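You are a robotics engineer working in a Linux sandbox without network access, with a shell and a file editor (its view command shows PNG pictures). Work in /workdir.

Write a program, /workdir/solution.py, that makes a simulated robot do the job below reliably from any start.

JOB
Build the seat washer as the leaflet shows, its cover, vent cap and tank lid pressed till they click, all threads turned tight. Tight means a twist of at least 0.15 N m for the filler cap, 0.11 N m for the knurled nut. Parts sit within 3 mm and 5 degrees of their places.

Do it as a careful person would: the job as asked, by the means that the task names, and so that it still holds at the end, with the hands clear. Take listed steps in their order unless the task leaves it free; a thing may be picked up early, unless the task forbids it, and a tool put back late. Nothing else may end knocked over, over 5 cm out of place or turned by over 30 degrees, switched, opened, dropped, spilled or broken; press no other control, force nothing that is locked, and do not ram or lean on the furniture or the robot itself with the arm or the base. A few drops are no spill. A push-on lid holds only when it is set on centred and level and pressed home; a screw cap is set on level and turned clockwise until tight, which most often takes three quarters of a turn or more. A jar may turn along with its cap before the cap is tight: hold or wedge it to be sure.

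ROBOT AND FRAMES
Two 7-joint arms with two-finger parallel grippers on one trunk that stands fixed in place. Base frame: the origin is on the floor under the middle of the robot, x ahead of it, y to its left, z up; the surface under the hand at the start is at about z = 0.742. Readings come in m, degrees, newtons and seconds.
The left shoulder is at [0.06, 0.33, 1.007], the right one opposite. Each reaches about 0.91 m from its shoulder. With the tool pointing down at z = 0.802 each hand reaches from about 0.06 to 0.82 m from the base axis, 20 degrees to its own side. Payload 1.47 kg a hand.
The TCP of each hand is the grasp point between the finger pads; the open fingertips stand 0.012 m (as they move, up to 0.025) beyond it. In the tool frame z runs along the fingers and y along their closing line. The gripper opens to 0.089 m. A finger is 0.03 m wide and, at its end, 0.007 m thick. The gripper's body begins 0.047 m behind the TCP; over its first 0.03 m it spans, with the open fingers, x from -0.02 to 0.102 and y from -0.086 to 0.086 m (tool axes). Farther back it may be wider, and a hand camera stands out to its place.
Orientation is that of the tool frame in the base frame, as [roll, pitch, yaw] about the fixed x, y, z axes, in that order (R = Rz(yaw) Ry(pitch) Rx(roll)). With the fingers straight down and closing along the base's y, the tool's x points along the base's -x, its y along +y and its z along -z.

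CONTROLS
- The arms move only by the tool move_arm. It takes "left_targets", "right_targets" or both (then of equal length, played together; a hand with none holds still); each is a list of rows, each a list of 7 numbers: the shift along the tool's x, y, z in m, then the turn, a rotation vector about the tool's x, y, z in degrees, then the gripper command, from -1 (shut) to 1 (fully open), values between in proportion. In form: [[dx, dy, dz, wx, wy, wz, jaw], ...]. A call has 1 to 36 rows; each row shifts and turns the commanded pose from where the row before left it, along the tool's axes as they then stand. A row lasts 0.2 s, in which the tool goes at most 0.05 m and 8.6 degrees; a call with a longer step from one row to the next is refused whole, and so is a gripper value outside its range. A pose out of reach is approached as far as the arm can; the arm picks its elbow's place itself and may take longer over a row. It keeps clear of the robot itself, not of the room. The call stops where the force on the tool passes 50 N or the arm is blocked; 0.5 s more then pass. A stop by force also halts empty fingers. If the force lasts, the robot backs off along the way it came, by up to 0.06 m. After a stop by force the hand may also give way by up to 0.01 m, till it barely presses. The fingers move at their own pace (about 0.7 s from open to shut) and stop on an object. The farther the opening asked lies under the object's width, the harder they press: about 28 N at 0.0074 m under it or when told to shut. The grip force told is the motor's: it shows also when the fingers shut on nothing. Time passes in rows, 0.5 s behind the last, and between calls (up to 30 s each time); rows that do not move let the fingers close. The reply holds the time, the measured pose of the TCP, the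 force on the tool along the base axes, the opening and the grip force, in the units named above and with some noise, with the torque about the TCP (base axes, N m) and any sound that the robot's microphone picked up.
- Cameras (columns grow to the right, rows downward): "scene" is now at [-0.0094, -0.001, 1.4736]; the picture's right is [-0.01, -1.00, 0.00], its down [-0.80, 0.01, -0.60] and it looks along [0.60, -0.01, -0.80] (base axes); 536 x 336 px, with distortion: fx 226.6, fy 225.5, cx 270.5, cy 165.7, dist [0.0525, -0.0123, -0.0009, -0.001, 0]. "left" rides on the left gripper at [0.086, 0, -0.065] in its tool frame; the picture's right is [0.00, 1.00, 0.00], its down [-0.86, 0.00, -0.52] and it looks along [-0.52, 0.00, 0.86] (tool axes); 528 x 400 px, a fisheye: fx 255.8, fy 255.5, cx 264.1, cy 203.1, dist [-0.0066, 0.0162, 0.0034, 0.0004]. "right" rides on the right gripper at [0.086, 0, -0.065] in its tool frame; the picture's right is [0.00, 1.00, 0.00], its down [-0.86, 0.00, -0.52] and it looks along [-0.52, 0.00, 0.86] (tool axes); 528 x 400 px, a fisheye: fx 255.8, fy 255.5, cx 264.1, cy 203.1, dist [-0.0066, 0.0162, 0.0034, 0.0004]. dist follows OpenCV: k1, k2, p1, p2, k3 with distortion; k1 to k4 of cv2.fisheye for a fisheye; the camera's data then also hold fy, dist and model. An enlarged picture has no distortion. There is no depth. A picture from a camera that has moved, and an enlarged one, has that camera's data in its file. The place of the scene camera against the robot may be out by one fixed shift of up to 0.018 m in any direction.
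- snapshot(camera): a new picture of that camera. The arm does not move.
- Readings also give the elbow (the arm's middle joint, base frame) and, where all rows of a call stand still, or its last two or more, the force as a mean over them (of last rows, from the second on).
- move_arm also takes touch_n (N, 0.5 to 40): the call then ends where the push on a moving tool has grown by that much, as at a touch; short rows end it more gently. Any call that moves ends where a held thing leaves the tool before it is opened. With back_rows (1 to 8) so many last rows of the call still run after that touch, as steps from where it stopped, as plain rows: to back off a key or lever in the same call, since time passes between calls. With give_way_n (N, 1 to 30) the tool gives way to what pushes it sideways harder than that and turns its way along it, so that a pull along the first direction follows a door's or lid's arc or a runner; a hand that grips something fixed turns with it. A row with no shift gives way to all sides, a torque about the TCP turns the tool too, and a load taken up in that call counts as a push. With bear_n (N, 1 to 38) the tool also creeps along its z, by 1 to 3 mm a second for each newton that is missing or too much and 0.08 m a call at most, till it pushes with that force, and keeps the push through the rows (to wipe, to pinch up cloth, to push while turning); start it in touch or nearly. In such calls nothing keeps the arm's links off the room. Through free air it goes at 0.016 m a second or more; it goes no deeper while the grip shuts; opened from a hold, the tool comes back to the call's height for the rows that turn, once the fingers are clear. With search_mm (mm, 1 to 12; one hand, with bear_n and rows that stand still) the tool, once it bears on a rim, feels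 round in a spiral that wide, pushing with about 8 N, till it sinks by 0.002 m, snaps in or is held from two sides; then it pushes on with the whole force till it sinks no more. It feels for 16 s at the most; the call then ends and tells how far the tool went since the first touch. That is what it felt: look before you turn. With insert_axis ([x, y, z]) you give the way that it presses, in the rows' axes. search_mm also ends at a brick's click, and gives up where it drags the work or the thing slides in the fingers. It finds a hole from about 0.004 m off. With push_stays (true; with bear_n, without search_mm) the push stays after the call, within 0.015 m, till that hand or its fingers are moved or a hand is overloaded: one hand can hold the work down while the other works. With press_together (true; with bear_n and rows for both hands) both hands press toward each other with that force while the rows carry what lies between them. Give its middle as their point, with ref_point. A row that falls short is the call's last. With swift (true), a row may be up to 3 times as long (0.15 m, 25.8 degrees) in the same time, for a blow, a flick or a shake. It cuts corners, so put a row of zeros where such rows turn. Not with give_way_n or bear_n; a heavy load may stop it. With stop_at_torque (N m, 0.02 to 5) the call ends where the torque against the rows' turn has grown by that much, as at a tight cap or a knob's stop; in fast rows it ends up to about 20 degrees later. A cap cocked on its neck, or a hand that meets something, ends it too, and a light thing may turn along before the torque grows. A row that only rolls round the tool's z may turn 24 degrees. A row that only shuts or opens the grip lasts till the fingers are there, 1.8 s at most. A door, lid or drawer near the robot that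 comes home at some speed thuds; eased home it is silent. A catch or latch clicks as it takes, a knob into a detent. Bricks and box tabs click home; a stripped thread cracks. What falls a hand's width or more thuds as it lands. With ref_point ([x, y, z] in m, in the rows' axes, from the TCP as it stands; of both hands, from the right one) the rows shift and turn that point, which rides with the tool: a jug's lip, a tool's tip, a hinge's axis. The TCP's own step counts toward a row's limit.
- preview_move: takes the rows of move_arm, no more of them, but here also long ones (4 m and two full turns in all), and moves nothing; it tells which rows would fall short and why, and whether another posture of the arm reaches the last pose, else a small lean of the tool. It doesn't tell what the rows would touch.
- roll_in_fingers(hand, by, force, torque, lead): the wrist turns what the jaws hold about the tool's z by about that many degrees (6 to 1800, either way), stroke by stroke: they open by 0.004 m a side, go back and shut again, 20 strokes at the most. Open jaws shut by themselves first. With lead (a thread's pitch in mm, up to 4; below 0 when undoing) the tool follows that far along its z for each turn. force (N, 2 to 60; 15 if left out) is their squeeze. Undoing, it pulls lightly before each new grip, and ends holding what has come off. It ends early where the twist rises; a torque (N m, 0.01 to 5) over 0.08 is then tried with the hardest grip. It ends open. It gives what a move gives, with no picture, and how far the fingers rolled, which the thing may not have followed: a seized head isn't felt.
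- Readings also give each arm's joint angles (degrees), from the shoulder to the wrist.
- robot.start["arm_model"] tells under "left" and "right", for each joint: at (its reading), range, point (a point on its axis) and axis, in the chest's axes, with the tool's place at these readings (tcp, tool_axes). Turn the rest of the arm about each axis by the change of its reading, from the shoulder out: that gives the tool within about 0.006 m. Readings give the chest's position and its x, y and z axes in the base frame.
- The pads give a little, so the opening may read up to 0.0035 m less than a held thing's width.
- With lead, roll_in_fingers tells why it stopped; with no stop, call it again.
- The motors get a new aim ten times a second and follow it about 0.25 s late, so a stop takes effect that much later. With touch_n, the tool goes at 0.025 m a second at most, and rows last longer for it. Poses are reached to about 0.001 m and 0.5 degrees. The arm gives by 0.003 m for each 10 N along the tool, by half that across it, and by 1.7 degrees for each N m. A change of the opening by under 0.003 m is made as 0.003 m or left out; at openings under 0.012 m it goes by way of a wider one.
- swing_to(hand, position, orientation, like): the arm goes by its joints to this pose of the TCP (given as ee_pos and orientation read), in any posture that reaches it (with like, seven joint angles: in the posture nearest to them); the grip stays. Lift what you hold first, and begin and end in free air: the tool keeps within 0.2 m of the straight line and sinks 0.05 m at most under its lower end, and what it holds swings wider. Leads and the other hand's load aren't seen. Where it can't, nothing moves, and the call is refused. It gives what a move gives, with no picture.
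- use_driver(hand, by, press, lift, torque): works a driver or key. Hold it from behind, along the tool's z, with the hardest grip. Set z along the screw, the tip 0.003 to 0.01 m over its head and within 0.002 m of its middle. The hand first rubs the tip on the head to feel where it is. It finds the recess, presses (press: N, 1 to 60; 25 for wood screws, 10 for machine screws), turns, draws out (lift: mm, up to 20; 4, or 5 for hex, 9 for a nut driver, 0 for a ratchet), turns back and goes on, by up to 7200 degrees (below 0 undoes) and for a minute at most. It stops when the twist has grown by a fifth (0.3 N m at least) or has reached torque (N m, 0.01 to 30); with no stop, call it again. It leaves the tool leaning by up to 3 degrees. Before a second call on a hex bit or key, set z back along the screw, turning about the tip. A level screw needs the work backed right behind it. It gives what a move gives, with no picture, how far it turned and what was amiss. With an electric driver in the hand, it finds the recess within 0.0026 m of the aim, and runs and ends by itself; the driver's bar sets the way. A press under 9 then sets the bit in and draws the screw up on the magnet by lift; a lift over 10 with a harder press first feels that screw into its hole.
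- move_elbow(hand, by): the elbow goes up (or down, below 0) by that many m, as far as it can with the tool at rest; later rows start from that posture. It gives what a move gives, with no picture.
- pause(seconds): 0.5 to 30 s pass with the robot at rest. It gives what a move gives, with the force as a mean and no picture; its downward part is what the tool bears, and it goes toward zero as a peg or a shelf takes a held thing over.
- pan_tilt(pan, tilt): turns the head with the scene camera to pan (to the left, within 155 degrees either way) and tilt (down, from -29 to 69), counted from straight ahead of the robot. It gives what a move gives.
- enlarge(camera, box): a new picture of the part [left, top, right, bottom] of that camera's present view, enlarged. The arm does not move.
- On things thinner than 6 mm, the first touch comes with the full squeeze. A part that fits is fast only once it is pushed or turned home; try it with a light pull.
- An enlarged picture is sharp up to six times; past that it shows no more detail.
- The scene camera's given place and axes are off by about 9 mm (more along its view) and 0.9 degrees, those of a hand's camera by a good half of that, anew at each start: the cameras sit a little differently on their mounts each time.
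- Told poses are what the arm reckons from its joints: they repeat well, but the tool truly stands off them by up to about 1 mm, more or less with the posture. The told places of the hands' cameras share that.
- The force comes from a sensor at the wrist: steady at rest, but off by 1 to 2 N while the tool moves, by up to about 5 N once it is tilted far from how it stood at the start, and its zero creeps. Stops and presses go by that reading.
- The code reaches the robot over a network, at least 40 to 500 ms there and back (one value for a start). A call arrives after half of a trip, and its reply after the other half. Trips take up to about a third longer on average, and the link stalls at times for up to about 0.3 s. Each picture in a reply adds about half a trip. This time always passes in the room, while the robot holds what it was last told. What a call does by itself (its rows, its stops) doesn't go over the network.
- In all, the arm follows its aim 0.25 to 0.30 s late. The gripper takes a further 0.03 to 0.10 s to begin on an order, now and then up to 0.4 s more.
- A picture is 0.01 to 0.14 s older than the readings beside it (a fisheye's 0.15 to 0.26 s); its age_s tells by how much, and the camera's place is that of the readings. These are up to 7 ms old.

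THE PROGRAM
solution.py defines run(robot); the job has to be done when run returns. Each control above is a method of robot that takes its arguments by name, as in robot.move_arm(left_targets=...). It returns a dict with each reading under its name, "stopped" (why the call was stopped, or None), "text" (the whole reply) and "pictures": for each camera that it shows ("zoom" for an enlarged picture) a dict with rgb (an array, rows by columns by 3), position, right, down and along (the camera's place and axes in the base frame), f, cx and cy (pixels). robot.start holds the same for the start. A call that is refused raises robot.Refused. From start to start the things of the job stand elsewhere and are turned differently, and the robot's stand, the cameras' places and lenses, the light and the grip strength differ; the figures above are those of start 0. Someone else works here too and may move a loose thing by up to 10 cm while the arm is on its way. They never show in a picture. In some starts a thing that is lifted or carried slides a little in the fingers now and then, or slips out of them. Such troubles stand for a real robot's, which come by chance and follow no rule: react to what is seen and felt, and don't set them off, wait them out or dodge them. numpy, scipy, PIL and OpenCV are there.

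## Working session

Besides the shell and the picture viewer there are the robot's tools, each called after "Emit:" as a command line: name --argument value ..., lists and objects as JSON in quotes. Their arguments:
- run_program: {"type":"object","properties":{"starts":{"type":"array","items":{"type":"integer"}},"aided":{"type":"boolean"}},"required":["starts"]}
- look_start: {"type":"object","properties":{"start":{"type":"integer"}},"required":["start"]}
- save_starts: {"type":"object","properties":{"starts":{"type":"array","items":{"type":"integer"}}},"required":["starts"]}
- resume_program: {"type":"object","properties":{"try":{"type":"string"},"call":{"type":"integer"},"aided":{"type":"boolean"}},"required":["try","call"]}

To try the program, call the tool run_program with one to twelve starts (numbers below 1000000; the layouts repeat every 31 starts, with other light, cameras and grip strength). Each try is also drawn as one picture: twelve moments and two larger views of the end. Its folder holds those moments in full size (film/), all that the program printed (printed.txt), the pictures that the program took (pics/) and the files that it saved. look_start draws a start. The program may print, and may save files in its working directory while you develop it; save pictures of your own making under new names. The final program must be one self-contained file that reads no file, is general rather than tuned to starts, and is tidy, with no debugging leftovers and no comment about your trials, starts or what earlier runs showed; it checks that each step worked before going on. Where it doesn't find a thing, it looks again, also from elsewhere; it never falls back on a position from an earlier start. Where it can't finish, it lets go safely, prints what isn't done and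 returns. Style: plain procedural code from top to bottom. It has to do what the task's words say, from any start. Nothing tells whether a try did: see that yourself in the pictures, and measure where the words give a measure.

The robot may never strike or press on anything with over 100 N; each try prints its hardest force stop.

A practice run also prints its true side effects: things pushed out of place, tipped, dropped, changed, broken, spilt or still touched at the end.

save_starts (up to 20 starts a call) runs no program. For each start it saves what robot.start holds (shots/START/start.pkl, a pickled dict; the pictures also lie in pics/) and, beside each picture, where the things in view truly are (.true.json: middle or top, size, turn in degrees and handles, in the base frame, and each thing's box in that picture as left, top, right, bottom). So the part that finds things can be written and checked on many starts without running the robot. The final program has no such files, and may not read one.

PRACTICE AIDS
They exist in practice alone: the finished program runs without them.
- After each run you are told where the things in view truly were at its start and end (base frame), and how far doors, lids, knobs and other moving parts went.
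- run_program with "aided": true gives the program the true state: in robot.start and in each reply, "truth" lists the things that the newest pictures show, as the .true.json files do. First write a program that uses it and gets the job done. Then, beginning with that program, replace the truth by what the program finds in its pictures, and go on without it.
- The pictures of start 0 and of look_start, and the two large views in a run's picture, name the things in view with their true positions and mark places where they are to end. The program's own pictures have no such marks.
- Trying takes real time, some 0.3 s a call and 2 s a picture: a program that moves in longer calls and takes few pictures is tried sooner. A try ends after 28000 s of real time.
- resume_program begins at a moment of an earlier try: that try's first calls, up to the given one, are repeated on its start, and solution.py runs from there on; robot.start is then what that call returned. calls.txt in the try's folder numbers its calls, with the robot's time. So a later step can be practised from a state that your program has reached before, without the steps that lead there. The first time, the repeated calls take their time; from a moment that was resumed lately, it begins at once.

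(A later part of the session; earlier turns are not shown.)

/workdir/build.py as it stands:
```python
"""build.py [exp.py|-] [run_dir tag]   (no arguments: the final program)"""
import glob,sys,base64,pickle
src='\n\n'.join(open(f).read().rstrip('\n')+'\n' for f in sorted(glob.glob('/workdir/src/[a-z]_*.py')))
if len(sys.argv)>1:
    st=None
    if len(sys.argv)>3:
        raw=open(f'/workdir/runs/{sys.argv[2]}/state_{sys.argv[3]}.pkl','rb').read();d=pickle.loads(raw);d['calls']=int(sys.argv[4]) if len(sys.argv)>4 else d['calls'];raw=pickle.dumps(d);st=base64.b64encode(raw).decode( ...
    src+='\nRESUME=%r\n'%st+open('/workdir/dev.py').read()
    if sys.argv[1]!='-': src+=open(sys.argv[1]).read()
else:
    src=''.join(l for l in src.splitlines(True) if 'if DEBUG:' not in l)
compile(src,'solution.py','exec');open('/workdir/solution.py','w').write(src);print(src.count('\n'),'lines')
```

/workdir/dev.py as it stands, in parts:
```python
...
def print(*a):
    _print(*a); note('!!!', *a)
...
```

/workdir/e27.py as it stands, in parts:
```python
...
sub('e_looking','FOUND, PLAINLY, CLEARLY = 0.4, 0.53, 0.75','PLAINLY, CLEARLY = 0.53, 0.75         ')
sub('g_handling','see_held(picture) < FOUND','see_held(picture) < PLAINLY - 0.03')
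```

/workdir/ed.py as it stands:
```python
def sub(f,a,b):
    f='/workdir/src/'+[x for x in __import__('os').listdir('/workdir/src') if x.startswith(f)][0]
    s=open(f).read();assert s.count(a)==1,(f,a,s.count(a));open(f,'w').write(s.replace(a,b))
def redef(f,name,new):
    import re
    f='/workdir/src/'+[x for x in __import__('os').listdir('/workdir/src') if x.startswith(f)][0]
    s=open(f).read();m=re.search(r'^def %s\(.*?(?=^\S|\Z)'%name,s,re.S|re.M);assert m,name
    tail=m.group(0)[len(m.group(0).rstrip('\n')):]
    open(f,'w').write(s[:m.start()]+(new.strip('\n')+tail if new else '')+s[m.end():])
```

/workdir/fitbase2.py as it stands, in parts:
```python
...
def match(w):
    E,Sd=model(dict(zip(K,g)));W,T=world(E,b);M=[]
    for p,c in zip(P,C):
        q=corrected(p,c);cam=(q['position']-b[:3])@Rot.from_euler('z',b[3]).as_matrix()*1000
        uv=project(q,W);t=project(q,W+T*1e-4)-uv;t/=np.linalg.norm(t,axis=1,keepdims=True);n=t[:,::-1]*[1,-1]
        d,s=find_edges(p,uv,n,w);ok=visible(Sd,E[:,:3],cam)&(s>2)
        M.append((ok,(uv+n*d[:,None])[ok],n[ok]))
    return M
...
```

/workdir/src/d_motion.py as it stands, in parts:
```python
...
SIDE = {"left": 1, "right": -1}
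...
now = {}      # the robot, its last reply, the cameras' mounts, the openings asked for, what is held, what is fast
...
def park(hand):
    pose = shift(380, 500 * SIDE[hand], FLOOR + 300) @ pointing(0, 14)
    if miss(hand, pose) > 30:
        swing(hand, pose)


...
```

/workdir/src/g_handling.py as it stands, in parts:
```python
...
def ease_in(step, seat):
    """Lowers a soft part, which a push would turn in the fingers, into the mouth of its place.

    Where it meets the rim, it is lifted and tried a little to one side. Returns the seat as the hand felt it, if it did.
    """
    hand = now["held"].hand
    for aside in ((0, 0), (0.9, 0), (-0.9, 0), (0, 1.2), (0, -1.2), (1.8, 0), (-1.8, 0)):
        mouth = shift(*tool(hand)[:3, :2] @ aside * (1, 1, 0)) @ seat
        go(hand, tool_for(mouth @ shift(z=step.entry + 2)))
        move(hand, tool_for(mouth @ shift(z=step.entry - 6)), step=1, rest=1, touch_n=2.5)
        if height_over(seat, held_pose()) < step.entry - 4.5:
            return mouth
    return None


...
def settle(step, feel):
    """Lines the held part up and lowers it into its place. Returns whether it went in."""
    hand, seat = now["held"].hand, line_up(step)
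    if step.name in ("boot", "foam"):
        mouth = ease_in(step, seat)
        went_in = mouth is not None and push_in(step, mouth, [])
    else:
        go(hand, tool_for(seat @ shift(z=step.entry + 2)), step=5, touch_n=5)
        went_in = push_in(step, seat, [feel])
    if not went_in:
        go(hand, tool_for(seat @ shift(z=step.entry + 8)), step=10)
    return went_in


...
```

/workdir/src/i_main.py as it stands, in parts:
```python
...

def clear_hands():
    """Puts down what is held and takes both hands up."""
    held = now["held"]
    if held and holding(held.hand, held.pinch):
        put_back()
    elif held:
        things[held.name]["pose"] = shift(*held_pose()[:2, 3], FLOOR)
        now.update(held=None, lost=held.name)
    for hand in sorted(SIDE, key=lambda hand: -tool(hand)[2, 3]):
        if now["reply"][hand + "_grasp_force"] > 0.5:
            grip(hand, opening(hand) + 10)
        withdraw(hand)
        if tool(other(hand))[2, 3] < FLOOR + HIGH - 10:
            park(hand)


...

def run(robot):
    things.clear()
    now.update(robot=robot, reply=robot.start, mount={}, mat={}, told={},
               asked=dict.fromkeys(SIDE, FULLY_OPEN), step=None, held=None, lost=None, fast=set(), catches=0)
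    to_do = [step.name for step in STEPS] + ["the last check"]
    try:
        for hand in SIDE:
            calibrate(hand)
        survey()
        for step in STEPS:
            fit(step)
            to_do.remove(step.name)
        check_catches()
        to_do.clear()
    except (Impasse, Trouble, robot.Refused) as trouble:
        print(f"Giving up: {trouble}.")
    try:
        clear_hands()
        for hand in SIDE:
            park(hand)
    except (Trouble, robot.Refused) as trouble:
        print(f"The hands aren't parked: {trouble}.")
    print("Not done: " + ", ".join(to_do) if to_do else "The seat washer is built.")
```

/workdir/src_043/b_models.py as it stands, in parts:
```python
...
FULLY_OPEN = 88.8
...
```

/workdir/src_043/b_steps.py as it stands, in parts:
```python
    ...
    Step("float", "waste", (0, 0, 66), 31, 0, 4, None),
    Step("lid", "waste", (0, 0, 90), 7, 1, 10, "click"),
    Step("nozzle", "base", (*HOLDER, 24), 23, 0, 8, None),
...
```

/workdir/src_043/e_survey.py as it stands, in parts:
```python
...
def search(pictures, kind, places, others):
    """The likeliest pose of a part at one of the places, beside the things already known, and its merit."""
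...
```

```bash
cd /workdir; python3 ctx.py 043_start132 '!!! lid' 34 40 0 170 | grep -v "picture\|swing"; echo; python3 ctx.py 043_start57 '!!! lid' 44 40 0 170 | grep -v "picture"; cat src/h_threads.py
```

```text
#476 1126s R 11 [617.5, -230.7, 946.1] F [-0.1, -1.2, 0.6]  g 16.1 20.9  
#477 1129s R 8 {touch_n: 5} [617.7, -230.6, 918.8] F [0.0, -1.0, 0.5]  g 16.1 21.0 
 washer 0.9 184 d[1.18 -0.52 0.34] r[0.02 -0.37 -0.46] [614.25 -136.71 742.34] tilt 0.4 yaw -87.9
 sight waste 0.74 d[0.41 -0.11 0.02] r[-0.03 0.09 -0.11] [617.92 -230.77 775.05] tilt 0.3 yaw 92.0
 held lid 0.89 d[0.2 0.15 0.13] r[-0.09 0.6 0.06]
#479 1132s R 4 {touch_n: 5} [617.6, -230.6, 913.1] F [0.0, -0.6, 0.6]  g 16.1 21.2 
#480 1134s R 3 {touch_n: 3} [618.3, -230.4, 910.4] F [0.2, -0.9, 1.3]  g 16.1 20.7 stopped in row 3: TOUCH 
#481 1136s R 8 {bear_n: 10, } [619.9, -230.1, 909.0] F [-0.4, -1.9, 8.9]  g 16.1 20.9 
 pressed lid [d[3.06 0.58 4.89] r[0.07 -1.06 0.24]]
#482 1153s R 7 {bear_n: 10, , search_mm: 3} [619.1, -229.7, 905.7] F [-0.4, -1.1, 8.6]  g 16.1 20.6 {the right tool went since the first touch: [-0.0009, 0.0003, -0.003]}
 pressed lid [d[2.19 1.04 1.59] r[0.16 -0.95 -0.56]]
#483 1155s R 3 [618.9, -229.7, 905.9] F [-0.2, -0.9, 0.8]  g 24.0 0.1 
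#484 1157s R 5 [617.2, -229.3, 928.6] F [0.1, -1.1, 1.0]  g 24.0 0.0 
 washer 0.89 186 d[-0.47 0.43 0.33] r[0.06 -0.38 -0.11] [613.78 -136.28 742.33] tilt 0.4 yaw -88.0
 sight waste 0.73 d[-0.94 2.02 -0.02] r[0.1 0.09 -0.97] [615.92 -228.24 774.94] tilt 0.3 yaw 91.0
 sight lid 0.93 d[3.09 -0.47 1.86] r[-0.03 -3.02 0.1 ] [619.24 -229.66 867.79] tilt 3.3 yaw 91.2
 seated lid 0.93 d[3.78 -1.18 2.86] r[-0.03 -3.02 0.1 ]
#486 1160s R 3 [604.7, -231.0, 949.5] F [0.1, -1.2, 1.4]  g 24.0 0.0 
#487 1162s R 3 [604.8, -231.0, 949.5] F [0.1, -1.2, 1.3]  g 4.3 0.0 
 washer 0.94 192 d[0.42 -0.18 0.25] r[0.08 -0.4 -0.03] [614.2 -136.47 742.25] tilt 0.4 yaw -88.0
 sight waste 0.79 d[-1.19 0.27 0.06] r[0.18 -0.4 0.21] [616.04 -230.18 774.9 ] tilt 0.8 yaw 92.2
 sight lid 0.75 d[5.28 -0.16 1.52] r[0.07 -4.2 -1.02] [620.75 -230.06 867.42] tilt 5.0 yaw 91.2
 askew lid 0.87 [621.73 -230.1 867.84] tilt 3.6 yaw 91.3
 seated lid 0.87 d[6.94 0.5 2.94] r[-1.77 -2.44 -0.88]
#489 1167s R 12 [613.4, -245.1, 1020.2] F [0.4, -1.1, 1.0]  g 4.3 0.1  
#491 1171s R 12 [604.8, -230.8, 949.4] F [0.0, -1.4, 1.0]  g 4.3 0.1  
 washer 0.9 165 d[-0.47 0.81 0.79] r[0.23 -0.18 0.15] [613.73 -135.65 742.79] tilt 0.3 yaw -87.9
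 sight waste 0.92 d[1.01 0.72 0.17] r[0.08 -0.3 -0.2 ] [618.14 -229. 775.29] tilt 0.6 yaw 91.9
 sight lid 0.88 d[2.74 1.57 4.05] r[1.06 -4.02 -0.57] [620.83 -228.64 870.33] tilt 4.7 yaw 91.4
 seated lid 0.88 d[3.43 0.87 5.05] r[1.06 -4.02 -0.57]
!!! lid: it doesnt sit right
#492 1174s R 5 [605.8, -231.5, 1008.8] F [0.2, -1.3, 1.4]  g 4.3 0.0 
PLAN lid final 9 right pinch 16.3 back 0 tilt 0 from [620. -229. 870.] roll -9 to [617. -230. 865.] roll -8
#494 1177s R 3 [620.1, -229.0, 992.5] F [0.1, -1.3, 0.2]  g 30.5 0.1 
#496 1179s R 4 [619.9, -228.7, 941.8] F [0.2, -1.3, 0.9]  g 30.5 0.1 
#497 1181s R 5 {touch_n: 5} [620.4, -228.8, 932.2] F [0.1, -0.9, 1.2]  g 30.5 0.1 
 sight lid 0.74 d[1.84 -1.08 -1.75] r[-0.29 0.17 -0.4 ] [622.68 -229.72 868.58] tilt 4.5 yaw 91.0
 askew lid 0 [622.68 -229.72 868.58] tilt 4.5 yaw 91.0
#499 1185s R 9 {touch_n: 5} [621.8, -229.8, 907.9] F [0.3, -0.9, 0.9]  g 30.5 0.1  
#500 1187s R 5 [621.8, -230.0, 908.0] F [0.1, -1.1, 1.1]  g 16.1 18.8 
#501 1189s R 5 [621.8, -230.0, 938.1] F [0.2, -0.9, 0.6]  g 16.1 18.3 
#502 1191s R 4 [619.0, -229.3, 949.5] F [0.5, -1.3, 0.7]  g 16.1 18.7 
#503 1194s R 8 {touch_n: 5} [618.8, -229.0, 919.8] F [0.3, -0.8, 0.7]  g 16.1 18.8 
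 washer 0.94 187 d[-0.01 -0.69 0.04] r[0.04 -0.37 -0.02] [613.73 -136.35 742.04] tilt 0.4 yaw -87.9
 sight waste 0.85 d[0.48 0.9 0.03] r[0.3 0.09 -0.19] [617.47 -229.4 774.73] tilt 0.4 yaw 91.9
 held lid 0.88 d[-0.6 0.13 0.16] r[0.06 -0.79 0.21]
#505 1197s R 4 {touch_n: 5} [618.7, -229.5, 913.8] F [0.2, -1.4, 0.7]  g 16.1 18.6 
#506 1199s R 3 {touch_n: 3} [619.1, -229.6, 906.0] F [0.4, -1.4, 1.7]  g 16.1 18.5 stopped in row 3: TOUCH 
#507 1201s R 6 {bear_n: 10, } [619.7, -229.7, 905.5] F [-1.4, -2.3, 9.7]  g 16.1 18.1 
 pressed lid [d[0.81 0.18 1.24] r[-0.08 -0.18 -0.26]]
#508 1203s R 3 [619.6, -229.8, 905.1] F [0.2, -1.6, 1.2]  g 24.0 0.0 
#509 1205s R 5 [618.9, -229.5, 928.2] F [0.2, -1.3, 0.7]  g 24.0 0.1 
 washer 0.94 187 d[0.27 -0.2 0.19] r[0.03 -0.38 0.02] [614. -136.55 742.19] tilt 0.4 yaw -87.9
 sight waste 0.92 d[-1.4 1.59 0. ] r[-0.04 0.26 -0.32] [615.89 -228.91 774.87] tilt 0.1 yaw 91.8
 sight lid 0.85 d[0.6 -0.13 -0.3 ] r[0.07 0.65 -0.15] [617.01 -229.72 865.56] tilt 0.5 yaw 91.7
 askew lid 0 [617.01 -229.72 865.56] tilt 0.5 yaw 91.7
 seated lid 0.85 d[1.3 -0.83 0.7 ] r[0.07 0.65 -0.15]
#511 1208s R 3 [618.0, -229.6, 947.4] F [-0.1, -1.5, 0.5]  g 24.0 0.1 
#512 1210s R 3 [618.0, -229.5, 947.3] F [0.1, -1.5, 0.6]  g 4.3 0.1 
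 washer 0.97 192 d[0.11 0.02 0.05] r[0.02 -0.41 0.06] [614.11 -136.53 742.05] tilt 0.4 yaw -87.8
 sight waste 0.97 d[-1.19 -0.63 -0.06] r[-0.12 0.22 -0.56] [616.29 -231.1 774.69] tilt 0.2 yaw 91.6
 sight lid 0.68 d[1.33 0.48 -0.1 ] r[-1.45 0.75 0.04] [618.02 -229.75 865.58] tilt 1.7 yaw 91.7
 askew lid 0.89 [616.25 -229.46 864.08] tilt 1.5 yaw 92.3
 seated lid 0.89 d[0.26 1.47 -0.6 ] r[-1.12 1.01 0.66]
#514 1214s R 5 [616.9, -228.0, 922.1] F [0.3, -1.5, 0.9]  g 4.3 0.1 

#511 1216s R 5 [645.1, -234.3, 991.8] F [0.3, 0.5, 0.2]  g 38.0 0.1 
PLAN lid final 15 right pinch 16.3 back 0 tilt 0 from [584. -455. 742.] roll 14 to [646. -234. 865.] roll -10
#512 1219s swing R 0 [583.6, -456.1, 991.5] F [0.0, 0.5, 0.0]  g 38.0 0.0  
#513 1220s R 3 [583.7, -455.6, 991.7] F [-0.1, 0.6, 0.3]  g 30.0 0.0 
#515 1223s R 5 [583.1, -455.5, 872.1] F [0.0, 0.6, 0.0]  g 30.0 0.0 
#516 1228s R 17 {touch_n: 5} [583.5, -455.5, 801.7] F [0.2, 0.6, 0.3]  g 30.0 0.0  
 sight lid 0.84 d[-1.55 -1.58 -0.53] r[0.12 -0.52 -0.39] [582.08 -457.01 741.47] tilt 0.5 yaw 90.4
#518 1231s R 8 {touch_n: 5} [581.8, -457.0, 780.7] F [0.2, 0.8, 0.2]  g 30.0 0.2 
#519 1234s R 5 [581.9, -457.0, 780.7] F [0.1, 0.7, 0.3]  g 16.0 19.3 
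#520 1235s R 5 [581.7, -457.2, 810.6] F [0.3, 0.6, -0.1]  g 16.0 18.9 
#521 1239s R 11 [646.8, -233.9, 945.1] F [0.4, 0.4, -0.1]  g 16.0 19.0  
#522 1241s R 8 {touch_n: 5} [647.0, -233.8, 918.8] F [0.2, 0.3, -0.1]  g 16.0 18.7 
 washer 0.85 197 d[0.17 0.48 0.22] r[0.13 -0.15 -0.31] [645.98 -139.54 742.22] tilt 0.2 yaw -90.3
 sight waste 0.88 d[-0.04 0.2 0.03] r[-0.08 0.39 -0.05] [645.34 -233.41 774.74] tilt 0.2 yaw 89.6
 held lid 0.89 d[0.27 -0.05 -0.07] r[0.12 0.58 0.26]
#524 1244s R 4 {touch_n: 5} [646.5, -233.6, 912.2] F [0.2, 0.5, -0.1]  g 16.0 18.7 
#525 1246s R 3 {touch_n: 3} [647.1, -233.5, 910.6] F [-0.3, 0.5, 1.3]  g 16.0 18.9 stopped in row 3: TOUCH 
#526 1249s R 8 {bear_n: 10, } [647.9, -233.3, 906.6] F [-0.3, 0.6, 7.3]  g 16.0 19.1 
 pressed lid [d[2.44 0.31 2.69] r[0.16 -1.03 -0.01]]
#527 1251s R 3 [647.5, -233.3, 906.5] F [0.0, 0.7, 0.1]  g 24.1 0.0 
#528 1253s R 5 [646.4, -233.4, 929.4] F [0.2, 0.6, -0.2]  g 24.1 0.1 
 washer 0.88 196 d[-0.32 0.13 0.54] r[0.2 -0.1 -0.06] [645.66 -139.41 742.54] tilt 0.2 yaw -90.4
 sight waste 0.96 d[0.35 0.52 -0.01] r[0.17 0.4 -0.04] [645.35 -233. 774.9 ] tilt 0.5 yaw 89.6
 sight lid 0.88 d[3.37 0.27 2.13] r[-0.02 -3.48 -0.1 ] [649.9 -233.31 868.03] tilt 3.2 yaw 89.5
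 seated lid 0.88 d[4.08 0.26 3.13] r[-0.02 -3.48 -0.1 ]
#530 1256s R 3 [635.3, -233.7, 950.6] F [0.2, 0.5, 0.3]  g 24.1 0.0 
#531 1258s R 3 [635.2, -234.1, 950.4] F [0.4, 0.6, 0.2]  g 4.4 0.0 
 washer 0.9 200 d[0.22 0.17 0.22] r[0.16 -0.11 -0.04] [645.88 -139.24 742.22] tilt 0.2 yaw -90.4
 sight waste 0 d[0. 0. 0.] r[-0. 0. 0.] [645.14 -233.33 774.65] tilt 0.2 yaw 89.6
 sight lid 0.68 d[0.45 0.66 -1.9 ] r[0.16 -0.07 1.19] [646.13 -232.23 863.75] tilt 0.4 yaw 90.8
 askew lid 0 [646.13 -232.23 863.75] tilt 0.4 yaw 90.8
 seated lid 0.68 d[1.15 1.35 -0.9 ] r[0.16 -0.07 1.19]
#533 1261s R 5 [634.3, -232.4, 922.4] F [0.5, 0.4, 0.5]  g 4.4 0.0 
#534 1263s R 7 {touch_n: 4} [634.9, -232.7, 921.1] F [0.1, 0.7, 1.5]  g 4.4 0.0 stopped in row 4: TOUCH 
#535 1265s R 8 {bear_n: 22, } [636.0, -232.5, 920.4] F [-7.5, -0.6, 21.8]  g 3.6 3.1 
#536 1268s R 8 {bear_n: 30, } [637.1, -232.3, 920.4] F [-9.9, -1.6, 29.5]  g 3.6 2.8 
#537 1270s R 8 {bear_n: 38, } [638.3, -232.4, 919.9] F [-11.2, -1.5, 38.1]  g 3.6 2.6 
#538 1273s R 5 [631.8, -232.9, 921.4] F [0.9, 0.9, 0.5]  g 4.4 0.1 stopped in row 5: the held thing left the tool 
#539 1275s R 5 [634.2, -233.2, 947.0] F [0.5, 0.6, 0.2]  g 4.4 0.0 
!!! lid: it doesnt click
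#540 1277s R 5 [634.0, -233.5, 1006.8] F [0.3, 0.3, 0.2]  g 4.4 0.0 
PLAN lid final 12 right pinch 16.3 back 0 tilt 0 from [646. -232. 864.] roll -9 to [645. -234. 865.] roll -10
#541 1278s swing R 0 [646.3, -231.8, 992.2] F [0.2, 0.6, 0.1]  g 4.4 0.1  
#542 1280s R 3 [646.3, -232.4, 991.7] F [0.0, 0.4, 0.3]  g 30.4 0.1 
#544 1283s R 4 [646.1, -232.4, 933.4] F [0.0, 0.4, 0.4]  g 30.4 0.1 
#545 1285s R 5 {touch_n: 5} [646.2, -232.3, 923.7] F [0.2, 0.6, 0.5]  g 30.4 0.1 
 sight lid 0.57 d[-0.56 -1.08 1.86] r[-0.2 -0.04 -1.04] [645.57 -233.31 865.61] tilt 0.2 yaw 89.7
 askew lid 0.86 [648.08 -233.03 867.86] tilt 3.4 yaw 89.5
#547 1289s R 8 {touch_n: 5} [647.3, -233.1, 906.9] F [0.0, 0.3, 0.1]  g 30.4 0.1 
#548 1291s R 5 [647.3, -233.2, 907.1] F [0.2, 0.4, 0.1]  g 16.0 18.1 
#549 1293s R 5 [647.1, -233.0, 937.6] F [-0.1, 0.5, -0.4]  g 16.0 18.2 
#550 1295s R 4 [646.5, -234.0, 948.3] F [0.2, 0.4, -0.3]  g 16.0 18.1 
#551 1297s R 8 {touch_n: 5} [646.6, -234.2, 919.2] F [0.4, 0.6, 0.2]  g 16.0 18.2 
 washer 0.9 200 d[0.31 -0.16 0. ] r[0.14 -0.19 0.09] [646.19 -139.4 742. ] tilt 0.2 yaw -90.3
 sight waste 0.88 d[-0.64 0.41 0.04] r[0.05 0.25 0.04] [644.91 -233.07 774.5 ] tilt 0.2 yaw 89.7
 held lid 0.83 d[-0.08 -0.01 -0.27] r[0.21 -0.48 0.44]
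#553 1301s R 4 {touch_n: 5} [645.9, -232.9, 913.0] F [0.2, 0.5, 0.1]  g 16.0 18.1 
#554 1303s R 3 {touch_n: 3} [646.5, -232.8, 905.4] F [0.4, 0.3, 1.1]  g 16.0 17.9 stopped in row 3: TOUCH 
#555 1305s R 6 {bear_n: 10, } [647.0, -232.9, 904.7] F [-2.5, -0.3, 9.3]  g 16.0 17.9 
 pressed lid [d[0.64 0.6 1.25] r[0.19 0.07 0.03]]
#556 1308s R 3 [646.9, -233.3, 905.5] F [0.1, 0.6, 0.3]  g 24.1 0.1 
#557 1310s R 5 [646.7, -233.3, 926.1] F [0.3, 0.5, 0.3]  g 24.1 0.1 
 washer 0.89 193 d[0.04 -0.21 0.22] r[0.14 -0.14 -0.02] [646.22 -139.61 742.22] tilt 0.2 yaw -90.3
 sight waste 0.96 d[-1.7 1.94 -0. ] r[0.26 -0. 0.29] [643.89 -231.75 774.68] tilt 0.4 yaw 89.9
 sight lid 0.91 d[0.69 0.07 0.04] r[0.14 0.86 -0.11] [645.06 -233.01 865.72] tilt 0.9 yaw 89.8
 seated lid 0.91 d[1.39 -0.63 1.04] r[0.14 0.86 -0.11]
#559 1312s R 3 [645.1, -234.0, 948.2] F [0.2, 0.4, 0.3]  g 24.1 0.0 
#560 1314s R 3 [645.1, -233.9, 948.2] F [-0.1, 0.3, 0.3]  g 4.4 0.0 
 washer 0.9 203 d[-0.12 0.14 0.08] r[0.13 -0.1 0.02] [646.1 -139.47 742.08] tilt 0.2 yaw -90.3
 sight waste 0.89 d[-2.62 -0.1 0.05] r[-0. 0.55 0.05] [642.89 -233.64 774.61] tilt 0.5 yaw 89.7
 sight lid 0.9 d[0.16 0.25 -0.81] r[0.39 0.35 0.11] [644.46 -232.9 864.8 ] tilt 1.0 yaw 89.8
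 seated lid 0.9 d[0.87 0.95 0.19] r[0.39 0.35 0.11]
#562 1318s R 5 [644.1, -233.3, 923.6] F [0.2, 0.2, 0.2]  g 4.4 0.0 
#563 1320s R 7 {touch_n: 4} [645.4, -233.4, 918.2] F [0.2, 0.4, 1.1]  g 4.4 0.0 stopped in row 6: TOUCH 
#564 1322s R 8 {bear_n: 22, } [646.1, -233.5, 916.7] F [-9.2, -1.7, 22.9]  g 3.6 2.6 {heard: snap}
# ---------------------------------------------------------------- making parts fast

# For each part that clicks: the opening of the fingers whose tips press on it, and the height at which they do.
CLICKS = {"cover": (42, 104), "vent": (30, 23), "lid": (4, 27.6)}
# For each thread: its pitch, and the twist to turn it to, which lies well over the one asked for.
THREADS = {"nut": (1.0, 0.15), "cap": (3.0, 0.21)}


def come_over(step, hand, pose, rise, gap):
    """Brings the hand over a pose in the frame of a fitted part, and looks where that part is exactly."""
    goal = leaned(hand, raised(things[step.name]["pose"] @ pose, rise))
    if np.linalg.norm((tool(hand) - goal)[:2, 3]) > 30 or angle_between(tool(hand)[:3, 2], goal[:3, 2]) > 15:
        swing(hand, at_height(hand, goal, HIGH))
    go(hand, goal)
    grip(hand, gap)
    check_seated(step, hand, step.rest)


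def click(step):
    """Presses a part home with the fingertips."""
    name, (gap, top) = step.name, CLICKS[step.name]
    presses = np.array([shift(z=top) @ pointing(spin, tilt) @ shift(np.clip(3.5 * tilt, -14, 14), 0, -fingertip(gap))
                        for spin in range(0, 360, 15) for tilt in range(-16, 17, 4)])
    poses = things[name]["pose"] @ presses
    cost = {hand: costs(hand, poses, gap, bodies(name), poses[0, :3, 3], 30, 4) + [miss(hand, pose) / 60 for pose in poses]
            for hand in SIDE}
    hand = min(SIDE, key=lambda hand: cost[hand].min())
    if not np.isfinite(cost[hand].min()):
        raise Trouble("no hand can press it")
    chosen = presses[cost[hand].argmin()]
    take_turn(hand)
    come_over(step, hand, chosen, 30, gap)
    on_it = things[name]["pose"] @ chosen
    go(hand, raised(on_it, 6), step=12)
    if not move(hand, raised(on_it, -7), step=2, touch_n=4)["stopped"]:
        raise Trouble("the fingertips missed it")
    for force in (22, 30, 38):
        press(hand, -Z, force, 8)
        if name in now["fast"] and now["catches"] >= len(now["fast"] & set(CLICKS)):
            break
    go(hand, raised(on_it, 30), step=12)
    if name not in now["fast"]:
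        things[name]["fitted"] = False
        raise Trouble("it doesn't click")


def strokes_for(name, hand, others, most):
    """The longest clockwise run of holds, 10 degrees apart, in which the hand can turn a part where it sits."""
    pose, pinch, best = things[name]["pose"], PINCHES[name][0], []
    facing = outward(hand, pose @ hold(pinch, 0, 0)) - bearing(pose[:3, 0])
    for tilt in range(0, 21, 4):
        holds = np.array([hold(pinch, facing + roll, tilt) for roll in range(140, -141, -10)])
        good = (spare_reach(hand, raised(pose @ holds, 8)) > 5) & (room(pose @ holds, pinch.width + 8, others) > 1)
        for first in sorted(range(len(good)), key=lambda k: abs(k + most / 2 - len(good) / 2)):
            count = np.argmin(np.r_[good[first:first + most], False])
            if count > len(best) + 1:
                best = holds[first:first + count]
    return best


def arc(hand, name, end):
    """Poses that lead the hand round a part's axis to the end pose."""
    middle, start = things[name]["pose"], tool(hand)
    roll = roll_between(hand, start, end)
    unrolled = turn(-middle[:3, 2] * roll, middle[:3, 3]) @ end
    shares = np.linspace(0, 1, int(abs(roll) / 19.5) + 2)[1:]
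    return [turn(middle[:3, 2] * roll * k, middle[:3, 3]) @ between(hand, start, unrolled, k) for k in shares]


def come_round(step, hand, holds):
    """Brings the open fingers down round a part that sits on its thread."""
    if len(holds) < 4:
        raise Trouble("there is no room to turn it")
    come_over(step, hand, holds[0], 30, PINCHES[step.name][0].width + 8)
    pose = things[step.name]["pose"] @ holds[0]
    go(hand, leaned(hand, raised(pose, 22)), step=12)
    lower(hand, pose)


def stroke(step, hand, holds, **options):
    """Rolls back round a part, grips it, turns it through the holds and lets go.

    Returns after how many degrees the turn was stopped, if it was.
    """
    name, pinch = step.name, PINCHES[step.name][0]
    start = things[name]["pose"]
    move(hand, *arc(hand, name, start @ holds[0]), bend=21, rest=2, swift=True)
    go(hand, start @ holds[0])
    take_hold(hand, pinch, gently=False)
    lead = np.clip(height_over(place_of(step), start), 0, THREADS[name][0] * (len(holds) - 1) / 36)
    stopped = move(hand, *arc(hand, name, start @ shift(z=-lead) @ holds[-1]), **options)["stopped"]
    turned = abs(roll_between(hand, start @ holds[0], tool(hand)))
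    things[name]["pose"] = start @ shift(z=-min(lead, THREADS[name][0] * turned / 360))
    grip(hand, pinch.width + 8)
    return turned if stopped else None


def steady_motor(hand):
    """Pinches the impeller from the side with the other hand, so that the motor can't turn along with the nut.

    Returns the holds in which this hand can turn the nut beside it.
    """
    helper, impeller, pinch = other(hand), things["impeller"]["pose"], PINCHES["impeller"][0]
    toward = bearing(shoulder(helper) - impeller[:3, 3]) - bearing(impeller[:3, 0])
    best = (-np.inf, None, [])
    for aside in range(-60, 61, 10):
        for tilt in (50, 55, 60):
            pose = impeller @ shift(z=4) @ pointing(toward + aside, -tilt) @ shift(12.5, 0, 7 - fingertip(pinch.width))
            free = room(np.array([raised(pose, by) for by in (0, 30, 60)]), pinch.width + LEEWAY, bodies("impeller", "nut")).min()
            if free > 2:
                holds = strokes_for("nut", hand, bodies("nut") + [(hand_shape(pinch.width), pose)], 6)
                merit = 3 * len(holds) - 40 / free - abs(aside) / 20 - abs(tilt - 55) / 5
                if merit > best[0]:
                    best = (merit, pose, holds)
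    _, pose, holds = best
    if len(holds) < 4:
        raise Trouble("there is no room to hold the motor")
    take_turn(helper)
    swing(helper, raised(pose, 170))
    grip(helper, pinch.width + LEEWAY)
    go(helper, raised(pose, 35))
    lower(helper, pose)
    take_hold(helper, pinch)
    return holds


def screw(step):
    """Turns a part that rests on the start of its thread down until it is tight."""
    name, pinch, (pitch, torque) = step.name, PINCHES[step.name][0], THREADS[step.name]
    hand = max(SIDE, key=lambda hand: spare_reach(hand, place_of(step) @ hold(pinch, 0, 0)))
    take_turn(hand)
    holds = strokes_for(name, hand, bodies(name), 29 if name == "nut" else 14)
    come_round(step, hand, holds)
    now["fast"].add(name)
    if name == "nut":
        turns = np.clip(height_over(place_of(step), things[name]["pose"]) + 2, 0, step.rest + 1) / pitch
        for _ in range(int(np.ceil(turns * 36 / (len(holds) - 1)))):
            stroke(step, hand, holds, bend=21, rest=1, swift=True)
        let_go(hand, pinch)
        holds = steady_motor(hand)
        come_round(step, hand, holds)
    before = None
    for _ in range(40):
        stop = stroke(step, hand, holds, bend=4, stop_at_torque=torque)
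        if before is not None and stop is not None and stop < 30:
            break
        before = stop
    else:
        raise Trouble("it doesn't get tight")
    let_go(hand, pinch)
    check_seated(step, hand, 0)
    if name == "nut":
        park(hand)
        let_go(other(hand), PINCHES["impeller"][0])
```

```bash
cd /workdir; cat > t82.py <<'E'
import glob,re,sys,numpy as np
for f in sorted(glob.glob('runs/04[1-3]*/log.txt')+glob.glob('runs/038*/log.txt')):
    L=open(f).read().split('\n');plan=''
    for k,l in enumerate(L):
        if l.startswith('PLAN lid'): plan=l
        if l.strip().startswith('held lid'):
            seg=L[k-2:k+14];t='\n'.join(seg)
            m=re.search(r"pressed lid \['d\[(.*?)\]",t)
            if not m: continue
            P=[np.array(eval(x)) for x in re.findall(r"move_ \w \d+ (?:\{.*?\} )?(\[[-\d., ]+\]) F",t)][:3]
            w=re.search(r'sight waste (\S+) d\[(.*?)\].*?\] \[(.*?)\]',t);h=re.search(r'held lid (\S+) d\[(.*?)\]',t);s=re.search(r'seated lid (\S+) d\[(.*?)\]',t)
            pl=re.search(r'(left|right) pinch (\S+).*tilt (\d+).*roll (\S+)$',plan)
            print(f[6:-8].replace('_start',':').ljust(7),pl.group(1)[0],pl.group(2),'t'+pl.group(3),'roll',pl.group(4).ljust(4),'waste',w and w.group(1),w and np.array(w.group(2).split(),float)[:2].round(1),'held',np.array(h.group(2).split(),float)[:2].round(1),'touch',(P[1]-P[0]).round(1),'pressed',np.array(m.group(1).split(),float).round(1),'seated',s and np.array(s.group(2).split(),float).round(1), '  <<<' if float(m.group(1).split()[2])>2.2 else '')
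E
python3 t82.py; grep -n '"waste"\|"lid"' -A3 src/b_models.py
```

```text
38:41   r 16.3 t0 roll -17  waste 0.76 [-1.4 -1.9] held [0.5 0. ] touch [ 0.8  0.1 -0.4] pressed [1.3 0.9 0.7] seated [-0.2  0.   1. ] 
38:42   r 16.3 t0 roll -24  waste 0.85 [0.5 0.7] held [-0.2 -0.3] touch [ 0.2  0.3 -0.8] pressed [0.2 0.3 0.9] seated [ 0.9 -0.9 -0.4] 
38:43   r 16.3 t0 roll -14  waste 0.94 [-0.8 -0.2] held [0.1 0.2] touch [ 0.2 -0.1 -0.6] pressed [0.2 0.5 0.5] seated [1.1 1.7 1.3] 
38:44   r 16.3 t0 roll -13  waste 0.84 [ 0.5 -0. ] held [-0.1  0.2] touch [ 0.5  0.2 -0.8] pressed [0.6 0.2 0.8] seated [ 1.2 -1.1  1.6] 
38:45   r 16.3 t0 roll -28  waste 0.94 [0.4 0.6] held [-0. -0.] touch [ 0.9  0.3 -0.4] pressed [0.7 0.4 1.1] seated [0.7 0.3 1.2] 
38:46   r 16.3 t0 roll -30  waste 0.91 [0.2 0.6] held [0.1 0.1] touch [ 0.5  0.3 -0.7] pressed [0.7 0.2 1. ] seated [ 1.2 -0.7  1.3] 
38:65   r 16.3 t0 roll -13  waste 0.94 [0.6 0.3] held [ 0.2 -0. ] touch [ 0.2  0.1 -0.4] pressed [0.8 0.5 1.2] seated [0.8 0.  1.2] 
38:67   r 52.4 t12 roll -16  waste 0.94 [-0.4 -0.1] held [1.4 0.1] touch [ 0.4  0.4 -0.9] pressed [ 1.2 -0.   0. ] seated [-0.7 -0.2  0.6] 
38:93   r 16.3 t0 roll -14  waste 0.85 [0.8 1.3] held [-0.2  0.1] touch [ 0.3  0.3 -0.6] pressed [0.6 0.3 1.5] seated [ 0.7 -0.1  0.1] 
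38:94   r 16.3 t0 roll -19  waste 0.97 [0.7 0.9] held [-0.1  0. ] touch [ 0.3  0.4 -0.4] pressed [0.4 0.2 1. ] seated [ 1.  -1.3  0.8] 
38:97   r 16.3 t0 roll -19  waste 0.76 [0.1 0.3] held [-0.   0.1] touch [ 0.3  0.4 -0.7] pressed [0.4 0.4 0.5] seated [2.  1.6 1.2] 
41:17   r 16.3 t0 roll -13  waste 0.88 [ 0.  -0.1] held [ 0.7 -0.1] touch [ 0.7  0.1 -0.9] pressed [0.8 0.2 1.1] seated [1.1 1.5 1. ] 
41:18   r 16.3 t0 roll -20  waste 0.84 [0.5 0.6] held [ 0.  -0.1] touch [-0.2  0.3 -0.4] pressed [0.1 0.2 0.8] seated [ 1.1 -1.4  0.8] 
41:19   r 16.3 t0 roll -23  waste 0.91 [0.3 0.6] held [-0.6 -0. ] touch [ 0.4  0.2 -0.6] pressed [0.4 0.4 1.3] seated [0.7 0.9 1.1] 
41:20   r 52.4 t20 roll 84   waste 0.85 [0.5 0.2] held [1.8 0.1] touch [ 0.8 -0.1 -0.8] pressed [-0.1  0.2  0.3] seated [0.2 0.2 0.5] 
41:21   r 16.3 t0 roll -16  waste 0.82 [-0.7 -0. ] held [-0.6  0.1] touch [ 0.7  0.4 -0.5] pressed [0.9 0.2 1. ] seated [ 1.2 -0.7  0.6] 
41:23   r 16.3 t0 roll 70   waste 0.75 [ 1.2 -0.3] held [0.3 0.2] touch [ 0.9  0.6 -0.7] pressed [ 0.8  0.7 -1.5] seated [ 0.2  0.3 -0.9] 
41:24   r 16.3 t0 roll -19  waste 0.91 [0.3 0.4] held [-0.8  0.2] touch [ 0.5  0.3 -0.4] pressed [0.4 1.  0.4] seated [ 1.1 -1.2  0.8] 
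41:25   r 16.3 t0 roll -9   waste 0.78 [0.8 0.1] held [0.1 0.2] touch [ 0.1  0.1 -0.6] pressed [0.6 0.4 1.2] seated [0.8 0.2 1.4] 
41:26   r 16.3 t0 roll -9   waste 0.79 [0.6 1. ] held [0.1 0.1] touch [ 0.5  0.2 -0.3] pressed [ 0.2 -0.   0.9] seated [1.4 1.5 0.6] 
41:27   r 16.3 t0 roll -15  waste 0.88 [-0.4  0.2] held [-0.5  0.1] touch [ 0.5  0.4 -0.9] pressed [0.8 0.1 0.8] seated [ 0.8 -0.9  0.6] 
42:100  r 16.3 t0 roll -15  waste 0.82 [0.2 0.1] held [0.1 0.1] touch [ 0.1  0.4 -7.4] pressed [0.1 0.4 1. ] seated [ 1.  -1.2  0.8] 
42:102  r 16.3 t0 roll -24  waste 0.91 [0.1 0.2] held [-0.1  0. ] touch [-0.8 -0.1 -7.1] pressed [0.9 0.2 1.2] seated [0.  0.1 1.2] 
42:47   r 16.3 t0 roll -4   waste 0.88 [0.6 0. ] held [-0.5  0.1] touch [ 0.  -0.5 -8.3] pressed [0.3 0.2 0.6] seated [ 0.9 -1.1  0.5] 
42:48   r 16.3 t0 roll -12  waste 0.85 [0.2 0.2] held [ 0.3 -0.2] touch [-0.5  0.6 -2.2] pressed [2.9 0.4 3.4] seated [ 5.9 -0.1  3. ]   <<<
42:48   r 16.3 t0 roll -13  waste 0.91 [-0.5  0.2] held [-0.3  0.2] touch [ 0.4  0.2 -7.7] pressed [0.6 0.4 0.8] seated [ 0.7 -0.2  0.7] 
42:51   r 52.4 t20 roll 84   waste 0.81 [-0.2  0.2] held [ 0.  -0.1] touch [-0.5 -0.5 -8.6] pressed [ 0.3  0.1 -0. ] seated [-0.   0.5  0.5] 
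42:53   r 16.3 t0 roll -17  waste 0.88 [ 0.3 -0.1] held [-0.3  0.1] touch [ 0.  -0.1 -6.9] pressed [ 0.7 -0.   0.5] seated [1.1 1.4 1.1] 
42:72   r 16.3 t0 roll -17  waste 0.88 [ 0.5 -0.2] held [1.6 0.1] touch [ 0.5  0.  -6.6] pressed [0.8 0.  1.2] seated [ 0.7 -0.1  1.4] 
42:95   r 16.3 t0 roll -14  waste 0.79 [0.9 0.3] held [ 0.1 -0. ] touch [ 0.2  0.2 -6.7] pressed [1.1 0.2 1.6] seated [-0.1 -1.1  1.5] 
42:96   r 16.3 t0 roll -13  waste 0.88 [ 1.1 -0.2] held [-0.1 -0. ] touch [-0.4  0.3 -6.6] pressed [0.6 0.  1.7] seated [ 1.2 -0.1 -0.5] 
42:98   r 52.4 t12 roll -16  waste 0.94 [0.3 0.5] held [ 0.5 -0.1] touch [-0.2 -0.1 -7.7] pressed [0.5 0.2 0.8] seated [-0.6  0.2  1. ] 
42:99   r 16.3 t0 roll -30  waste 0.85 [-0.2  0.3] held [-0.6  0.2] touch [-0.1 -0.1 -7.9] pressed [0.1 0.3 0.6] seated [0.1 0.2 1.1] 
43:104  r 16.3 t0 roll -24  waste 0.85 [-0.   0.8] held [1.3 0. ] touch [ 0.1  0.  -2.7] pressed [-1.1  0.1 -0.6] seated [0.  0.  0.2] 
43:132  r 16.3 t0 roll -8   waste 0.74 [ 0.4 -0.1] held [0.2 0.2] touch [ 0.7  0.2 -2.7] pressed [3.1 0.6 4.9] seated [ 3.8 -1.2  2.9]   <<<
43:132  r 16.3 t0 roll -8   waste 0.85 [0.5 0.9] held [-0.6  0.1] touch [ 0.4 -0.1 -7.8] pressed [0.8 0.2 1.2] seated [ 1.3 -0.8  0.7] 
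43:49   r 16.3 t0 roll -20  waste 0.88 [ 0.4 -0.2] held [0.4 0.1] touch [-0.2  0.1 -7.7] pressed [0.5 0.4 1. ] seated [ 1.1 -1.1  1.1] 
43:50   r 16.3 t0 roll -23  waste 0.78 [-1.8 -1.3] held [-0.  0.] touch [ 0.6  0.6 -8.3] pressed [1.2 0.9 0.5] seated [ 0.2 -0.2  0.8] 
43:52   r 16.3 t0 roll -15  waste 0.84 [1.2 0.7] held [-0.2  0.1] touch [ 0.2 -0.8 -8.3] pressed [ 0.1  0.2 -0.3] seated [0.8 0.  0.2] 
43:54   r 16.3 t0 roll 70   waste 0.88 [ 1.  -1.6] held [ 0.7 -0. ] touch [-0.5  0.2 -7.8] pressed [0.7 0.7 0.1] seated [1.3 1.1 0.2] 
43:55   r 16.3 t0 roll -19  waste 0.85 [ 0.4 -0.4] held [-0.   0.2] touch [-0.8  0.2 -8.3] pressed [0.1 0.2 1. ] seated [1.2 1.2 1.3] 
43:57   r 16.3 t0 roll -10  waste 0.88 [-0.   0.2] held [ 0.3 -0. ] touch [ 0.6  0.1 -1.6] pressed [2.4 0.3 2.7] seated [4.1 0.3 3.1]   <<<
43:57   r 16.3 t0 roll -10  waste 0.88 [-0.6  0.4] held [-0.1 -0. ] touch [ 0.6  0.1 -7.6] pressed [0.6 0.6 1.2] seated [ 1.4 -0.6  1. ] 
43:75   r 16.3 t0 roll -13  waste 0.75 [0.6 0.6] held [-0.4  0. ] touch [-0.6  0.1 -7.7] pressed [0.5 0.3 0.8] seated [ 1.  -1.4  0.8] 
43:78   r 16.3 t0 roll -4   waste 0.85 [0.1 0.3] held [-0.8  0. ] touch [ 0.  -0.2 -7.5] pressed [-0.4 -0.1  0.7] seated [0.6 0.2 1. ] 
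43:82   r 52.4 t20 roll 84   waste 0.76 [0.7 0.7] held [0.6 0. ] touch [-1.2  1.2 -6.8] pressed [0.7 0.2 0.3] seated [0.7 0.2 0.4] 
23:    return Z * {"motor": 27, "clean": 47, "strainer": 17, "lid": 9.5}.get(kind, SHAPES[kind]["height"] / 2)
24-
25-
26-def turned_over(kind, pose):
--
45:OBLONG = ("clean", "waste", "lid", "nozzle")    # the other parts are round
46-EITHER_WAY = ("seal", "nut", "foam", "float")   # these have no top or bottom
47-
48-SHAPES = {
--
83:    "waste": shape([block(29.2, 46.2, 0, 96, 2.8), block(29.2, 46.2, 0, 3), tube(6.7, 0, 69), tube(4.5, 69, 87)],
84-                   [oblong(29.2, 46.2, 95.9, 12), oblong(26.3, 43.4, 96, 8), oblong(29.1, 46.1, 0.5, 6),
85-                    oblong(29.2, 46.2, 3.4, 8), posts(29.15, 46.1, 2, 95), ring(4.5, 87, 16)], [(4.5, 70, 86)]),
86-    "float": shape([tube(14.9, 0, 18, 9.7)], [ring(15, 17.85, 48), ring(5.2, 16.9), ring(15, 1.2)], [(15, 0, 18)]),
87:    "lid": shape([block(26, 43, 0, 7), block(29, 45.6, 7, 11.1), block(7.6, 25.4, 11, 26.3)],
88-                 [oblong(29.35, 46.65, 10.1, 18, cut=2), oblong(7.55, 25.45, 26.3, 8, cut=2), oblong(8.2, 26.35, 12, 6, cut=2),
89-                  oblong(26, 43, 0, 3)]),
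90-    "nozzle": shape([tube(9.5, 0, 45), block(18, 7.7, 45, 62), block(26.6, 7.7, 62, 79), block(25, 4.1, 79, 87.5)],
```

```bash
cd /workdir; cat > t83.py <<'E'
import glob,re,sys,numpy as np,collections
D=collections.defaultdict(list)
for f in sorted(sum([glob.glob('runs/%s*/log.txt'%r) for r in sys.argv[1:]],[])):
    L=open(f).read().split('\n')
    for k,l in enumerate(L):
        m=re.match(r'\s+held (.*?) [\d.]+ d',l)
        if not m: continue
        seg=[]
        for x in L[k+1:k+30]:
            if 'picture' in x: break
            seg.append(x)
        t='\n'.join(seg);P=re.findall(r"pressed .*? \['d\[(.*?)\]",t)
        if P: D[m.group(1).split()[-1]].append((f[6:-8].replace('_start',':'),[np.array(p.split(),float) for p in P],t.count("'touch_n': 2.5"),'search_mm' in t))
for n,v in D.items():
    a=np.array([x[1][0] for x in v if not x[3]])
    print(n.ljust(9),len(v),'first press mean',a.mean(0).round(2),'sd',a.std(0).round(2),'searches',[(x[0],x[1][0].round(1).tolist(),x[1][-1].round(1).tolist()) for x in v if x[3]],'pecks',[(x[0],x[2]) for x in v if x[2]>1])
E
python3 t83.py 042 043
```

```text
seal      48 first press mean [ 0.36  0.14 -1.  ] sd [0.4  0.53 0.8 ] searches [] pecks []
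boot      25 first press mean [ 1.21  0.33 -1.42] sd [0.49 0.53 2.03] searches [] pecks [('43:126', 3), ('43:54', 3)]
motor     24 first press mean [ 1.12  0.05 -0.43] sd [0.42 0.63 0.31] searches [] pecks []
impeller  24 first press mean [ 0.94  0.37 -1.07] sd [0.33 0.56 0.24] searches [] pecks []
nut       24 first press mean [ 0.65 -0.01  4.75] sd [0.36 0.33 0.29] searches [] pecks []
cover     25 first press mean [0.77 0.09 0.56] sd [0.84 0.52 0.46] searches [('42:101', [4.1, 1.4, 76.0], [5.2, 2.5, 76.0]), ('42:101', [1.0, 0.4, 89.4], [0.6, 0.2, 89.4]), ('42:102', [3.3, 2.2, 72.4], [-10.2, -4.5, 21.6]), ('42:102', [-0.2, 0.4, 9.1], [1.7, 1.9, -1.7])] pecks []
foam      22 first press mean [0.56 0.19 0.54] sd [0.32 0.32 0.37] searches [] pecks []
vent      22 first press mean [0.8  0.29 0.76] sd [0.23 0.26 0.24] searches [] pecks []
clean     22 first press mean [ 0.39 -0.36  0.17] sd [0.31 0.5  0.57] searches [] pecks []
strainer  22 first press mean [ 0.39 -0.05 -0.04] sd [0.37 0.47 0.43] searches [] pecks []
cap       22 first press mean [ 0.22 -0.05  9.33] sd [0.39 0.36 0.55] searches [] pecks []
waste     22 first press mean [0.6  0.16 0.26] sd [0.32 0.3  0.29] searches [('42:51', [1.4, 0.4, 12.3], [0.3, 0.4, -0.6]), ('42:99', [0.3, 0.8, 13.1], [1.6, 0.3, -0.1])] pecks []
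float     22 first press mean [0.52 0.35 0.2 ] sd [0.27 0.38 0.18] searches [] pecks []
lid       25 first press mean [0.62 0.26 0.92] sd [0.78 0.23 0.85] searches [('43:132', [3.1, 0.6, 4.9], [2.2, 1.0, 1.6])] pecks []
nozzle    23 first press mean [ 0.76  0.04 -0.21] sd [0.39 0.4  0.46] searches [('42:100', [1.5, -0.1, 21.8], [2.3, 1.3, -0.1]), ('42:51', [1.7, 0.1, 21.7], [-0.3, 0.4, -0.1]), ('43:49', [2.4, 0.4, 20.8], [2.2, 1.4, -0.9]), ('43:75', [0.3, 0.5, 21.8], [0.6, 0.9, 0.3])] pecks []
```

```bash
cd /workdir; export OMP_NUM_THREADS=1; cat > e29.py <<'E'
exec(open('ed.py').read())
sub('g_handling','''"""Lowers a soft part, which a push would turn in the fingers, into the mouth of its place.''','''"""Lowers a part that a push would turn in the fingers into the mouth of its place.''')
sub('g_handling','((0, 0), (0.9, 0), (-0.9, 0), (0, 1.2), (0, -1.2), (1.8, 0), (-1.8, 0))','((0, 0), (-0.9, 0), (0.9, 0), (0, 1.2), (0, -1.2), (-1.8, 0), (1.8, 0))')
sub('g_handling','if step.name in ("boot", "foam"):','if step.name in ("boot", "foam", "lid"):')
sub('b_steps','(0, 0, 90), 7, 1, 10','(0, 0, 90), 8, 1, 10')
sub('i_main','''def run(robot):''','''def stand_clear():
    """Lets go of everything and parks the hands."""
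    for _ in range(4):
        try:
            clear_hands()
            for hand in SIDE:
                park(hand)
            return
        except (Trouble, now["robot"].Refused) as trouble:
            print(f"parking the hands: {trouble}")


def run(robot):''')
sub('i_main','''    try:
        clear_hands()
        for hand in SIDE:
            park(hand)
    except (Trouble, robot.Refused) as trouble:
        print(f"The hands aren't parked: {trouble}.")
''','''    stand_clear()
''')
sub('i_main','''mat={}, told={},
               asked=dict.fromkeys(SIDE, FULLY_OPEN), step=None, held=None, lost=None, fast=set(), catches=0)''','''mat={}, told={}, asked=dict.fromkeys(SIDE, FULLY_OPEN),
               step=None, held=None, lost=None, failed=[], fast=set(), catches=0)''')
E
python3 e29.py; rm -rf src_045; cp -r src src_045; python3 build.py -
```

```text
2237 lines
```

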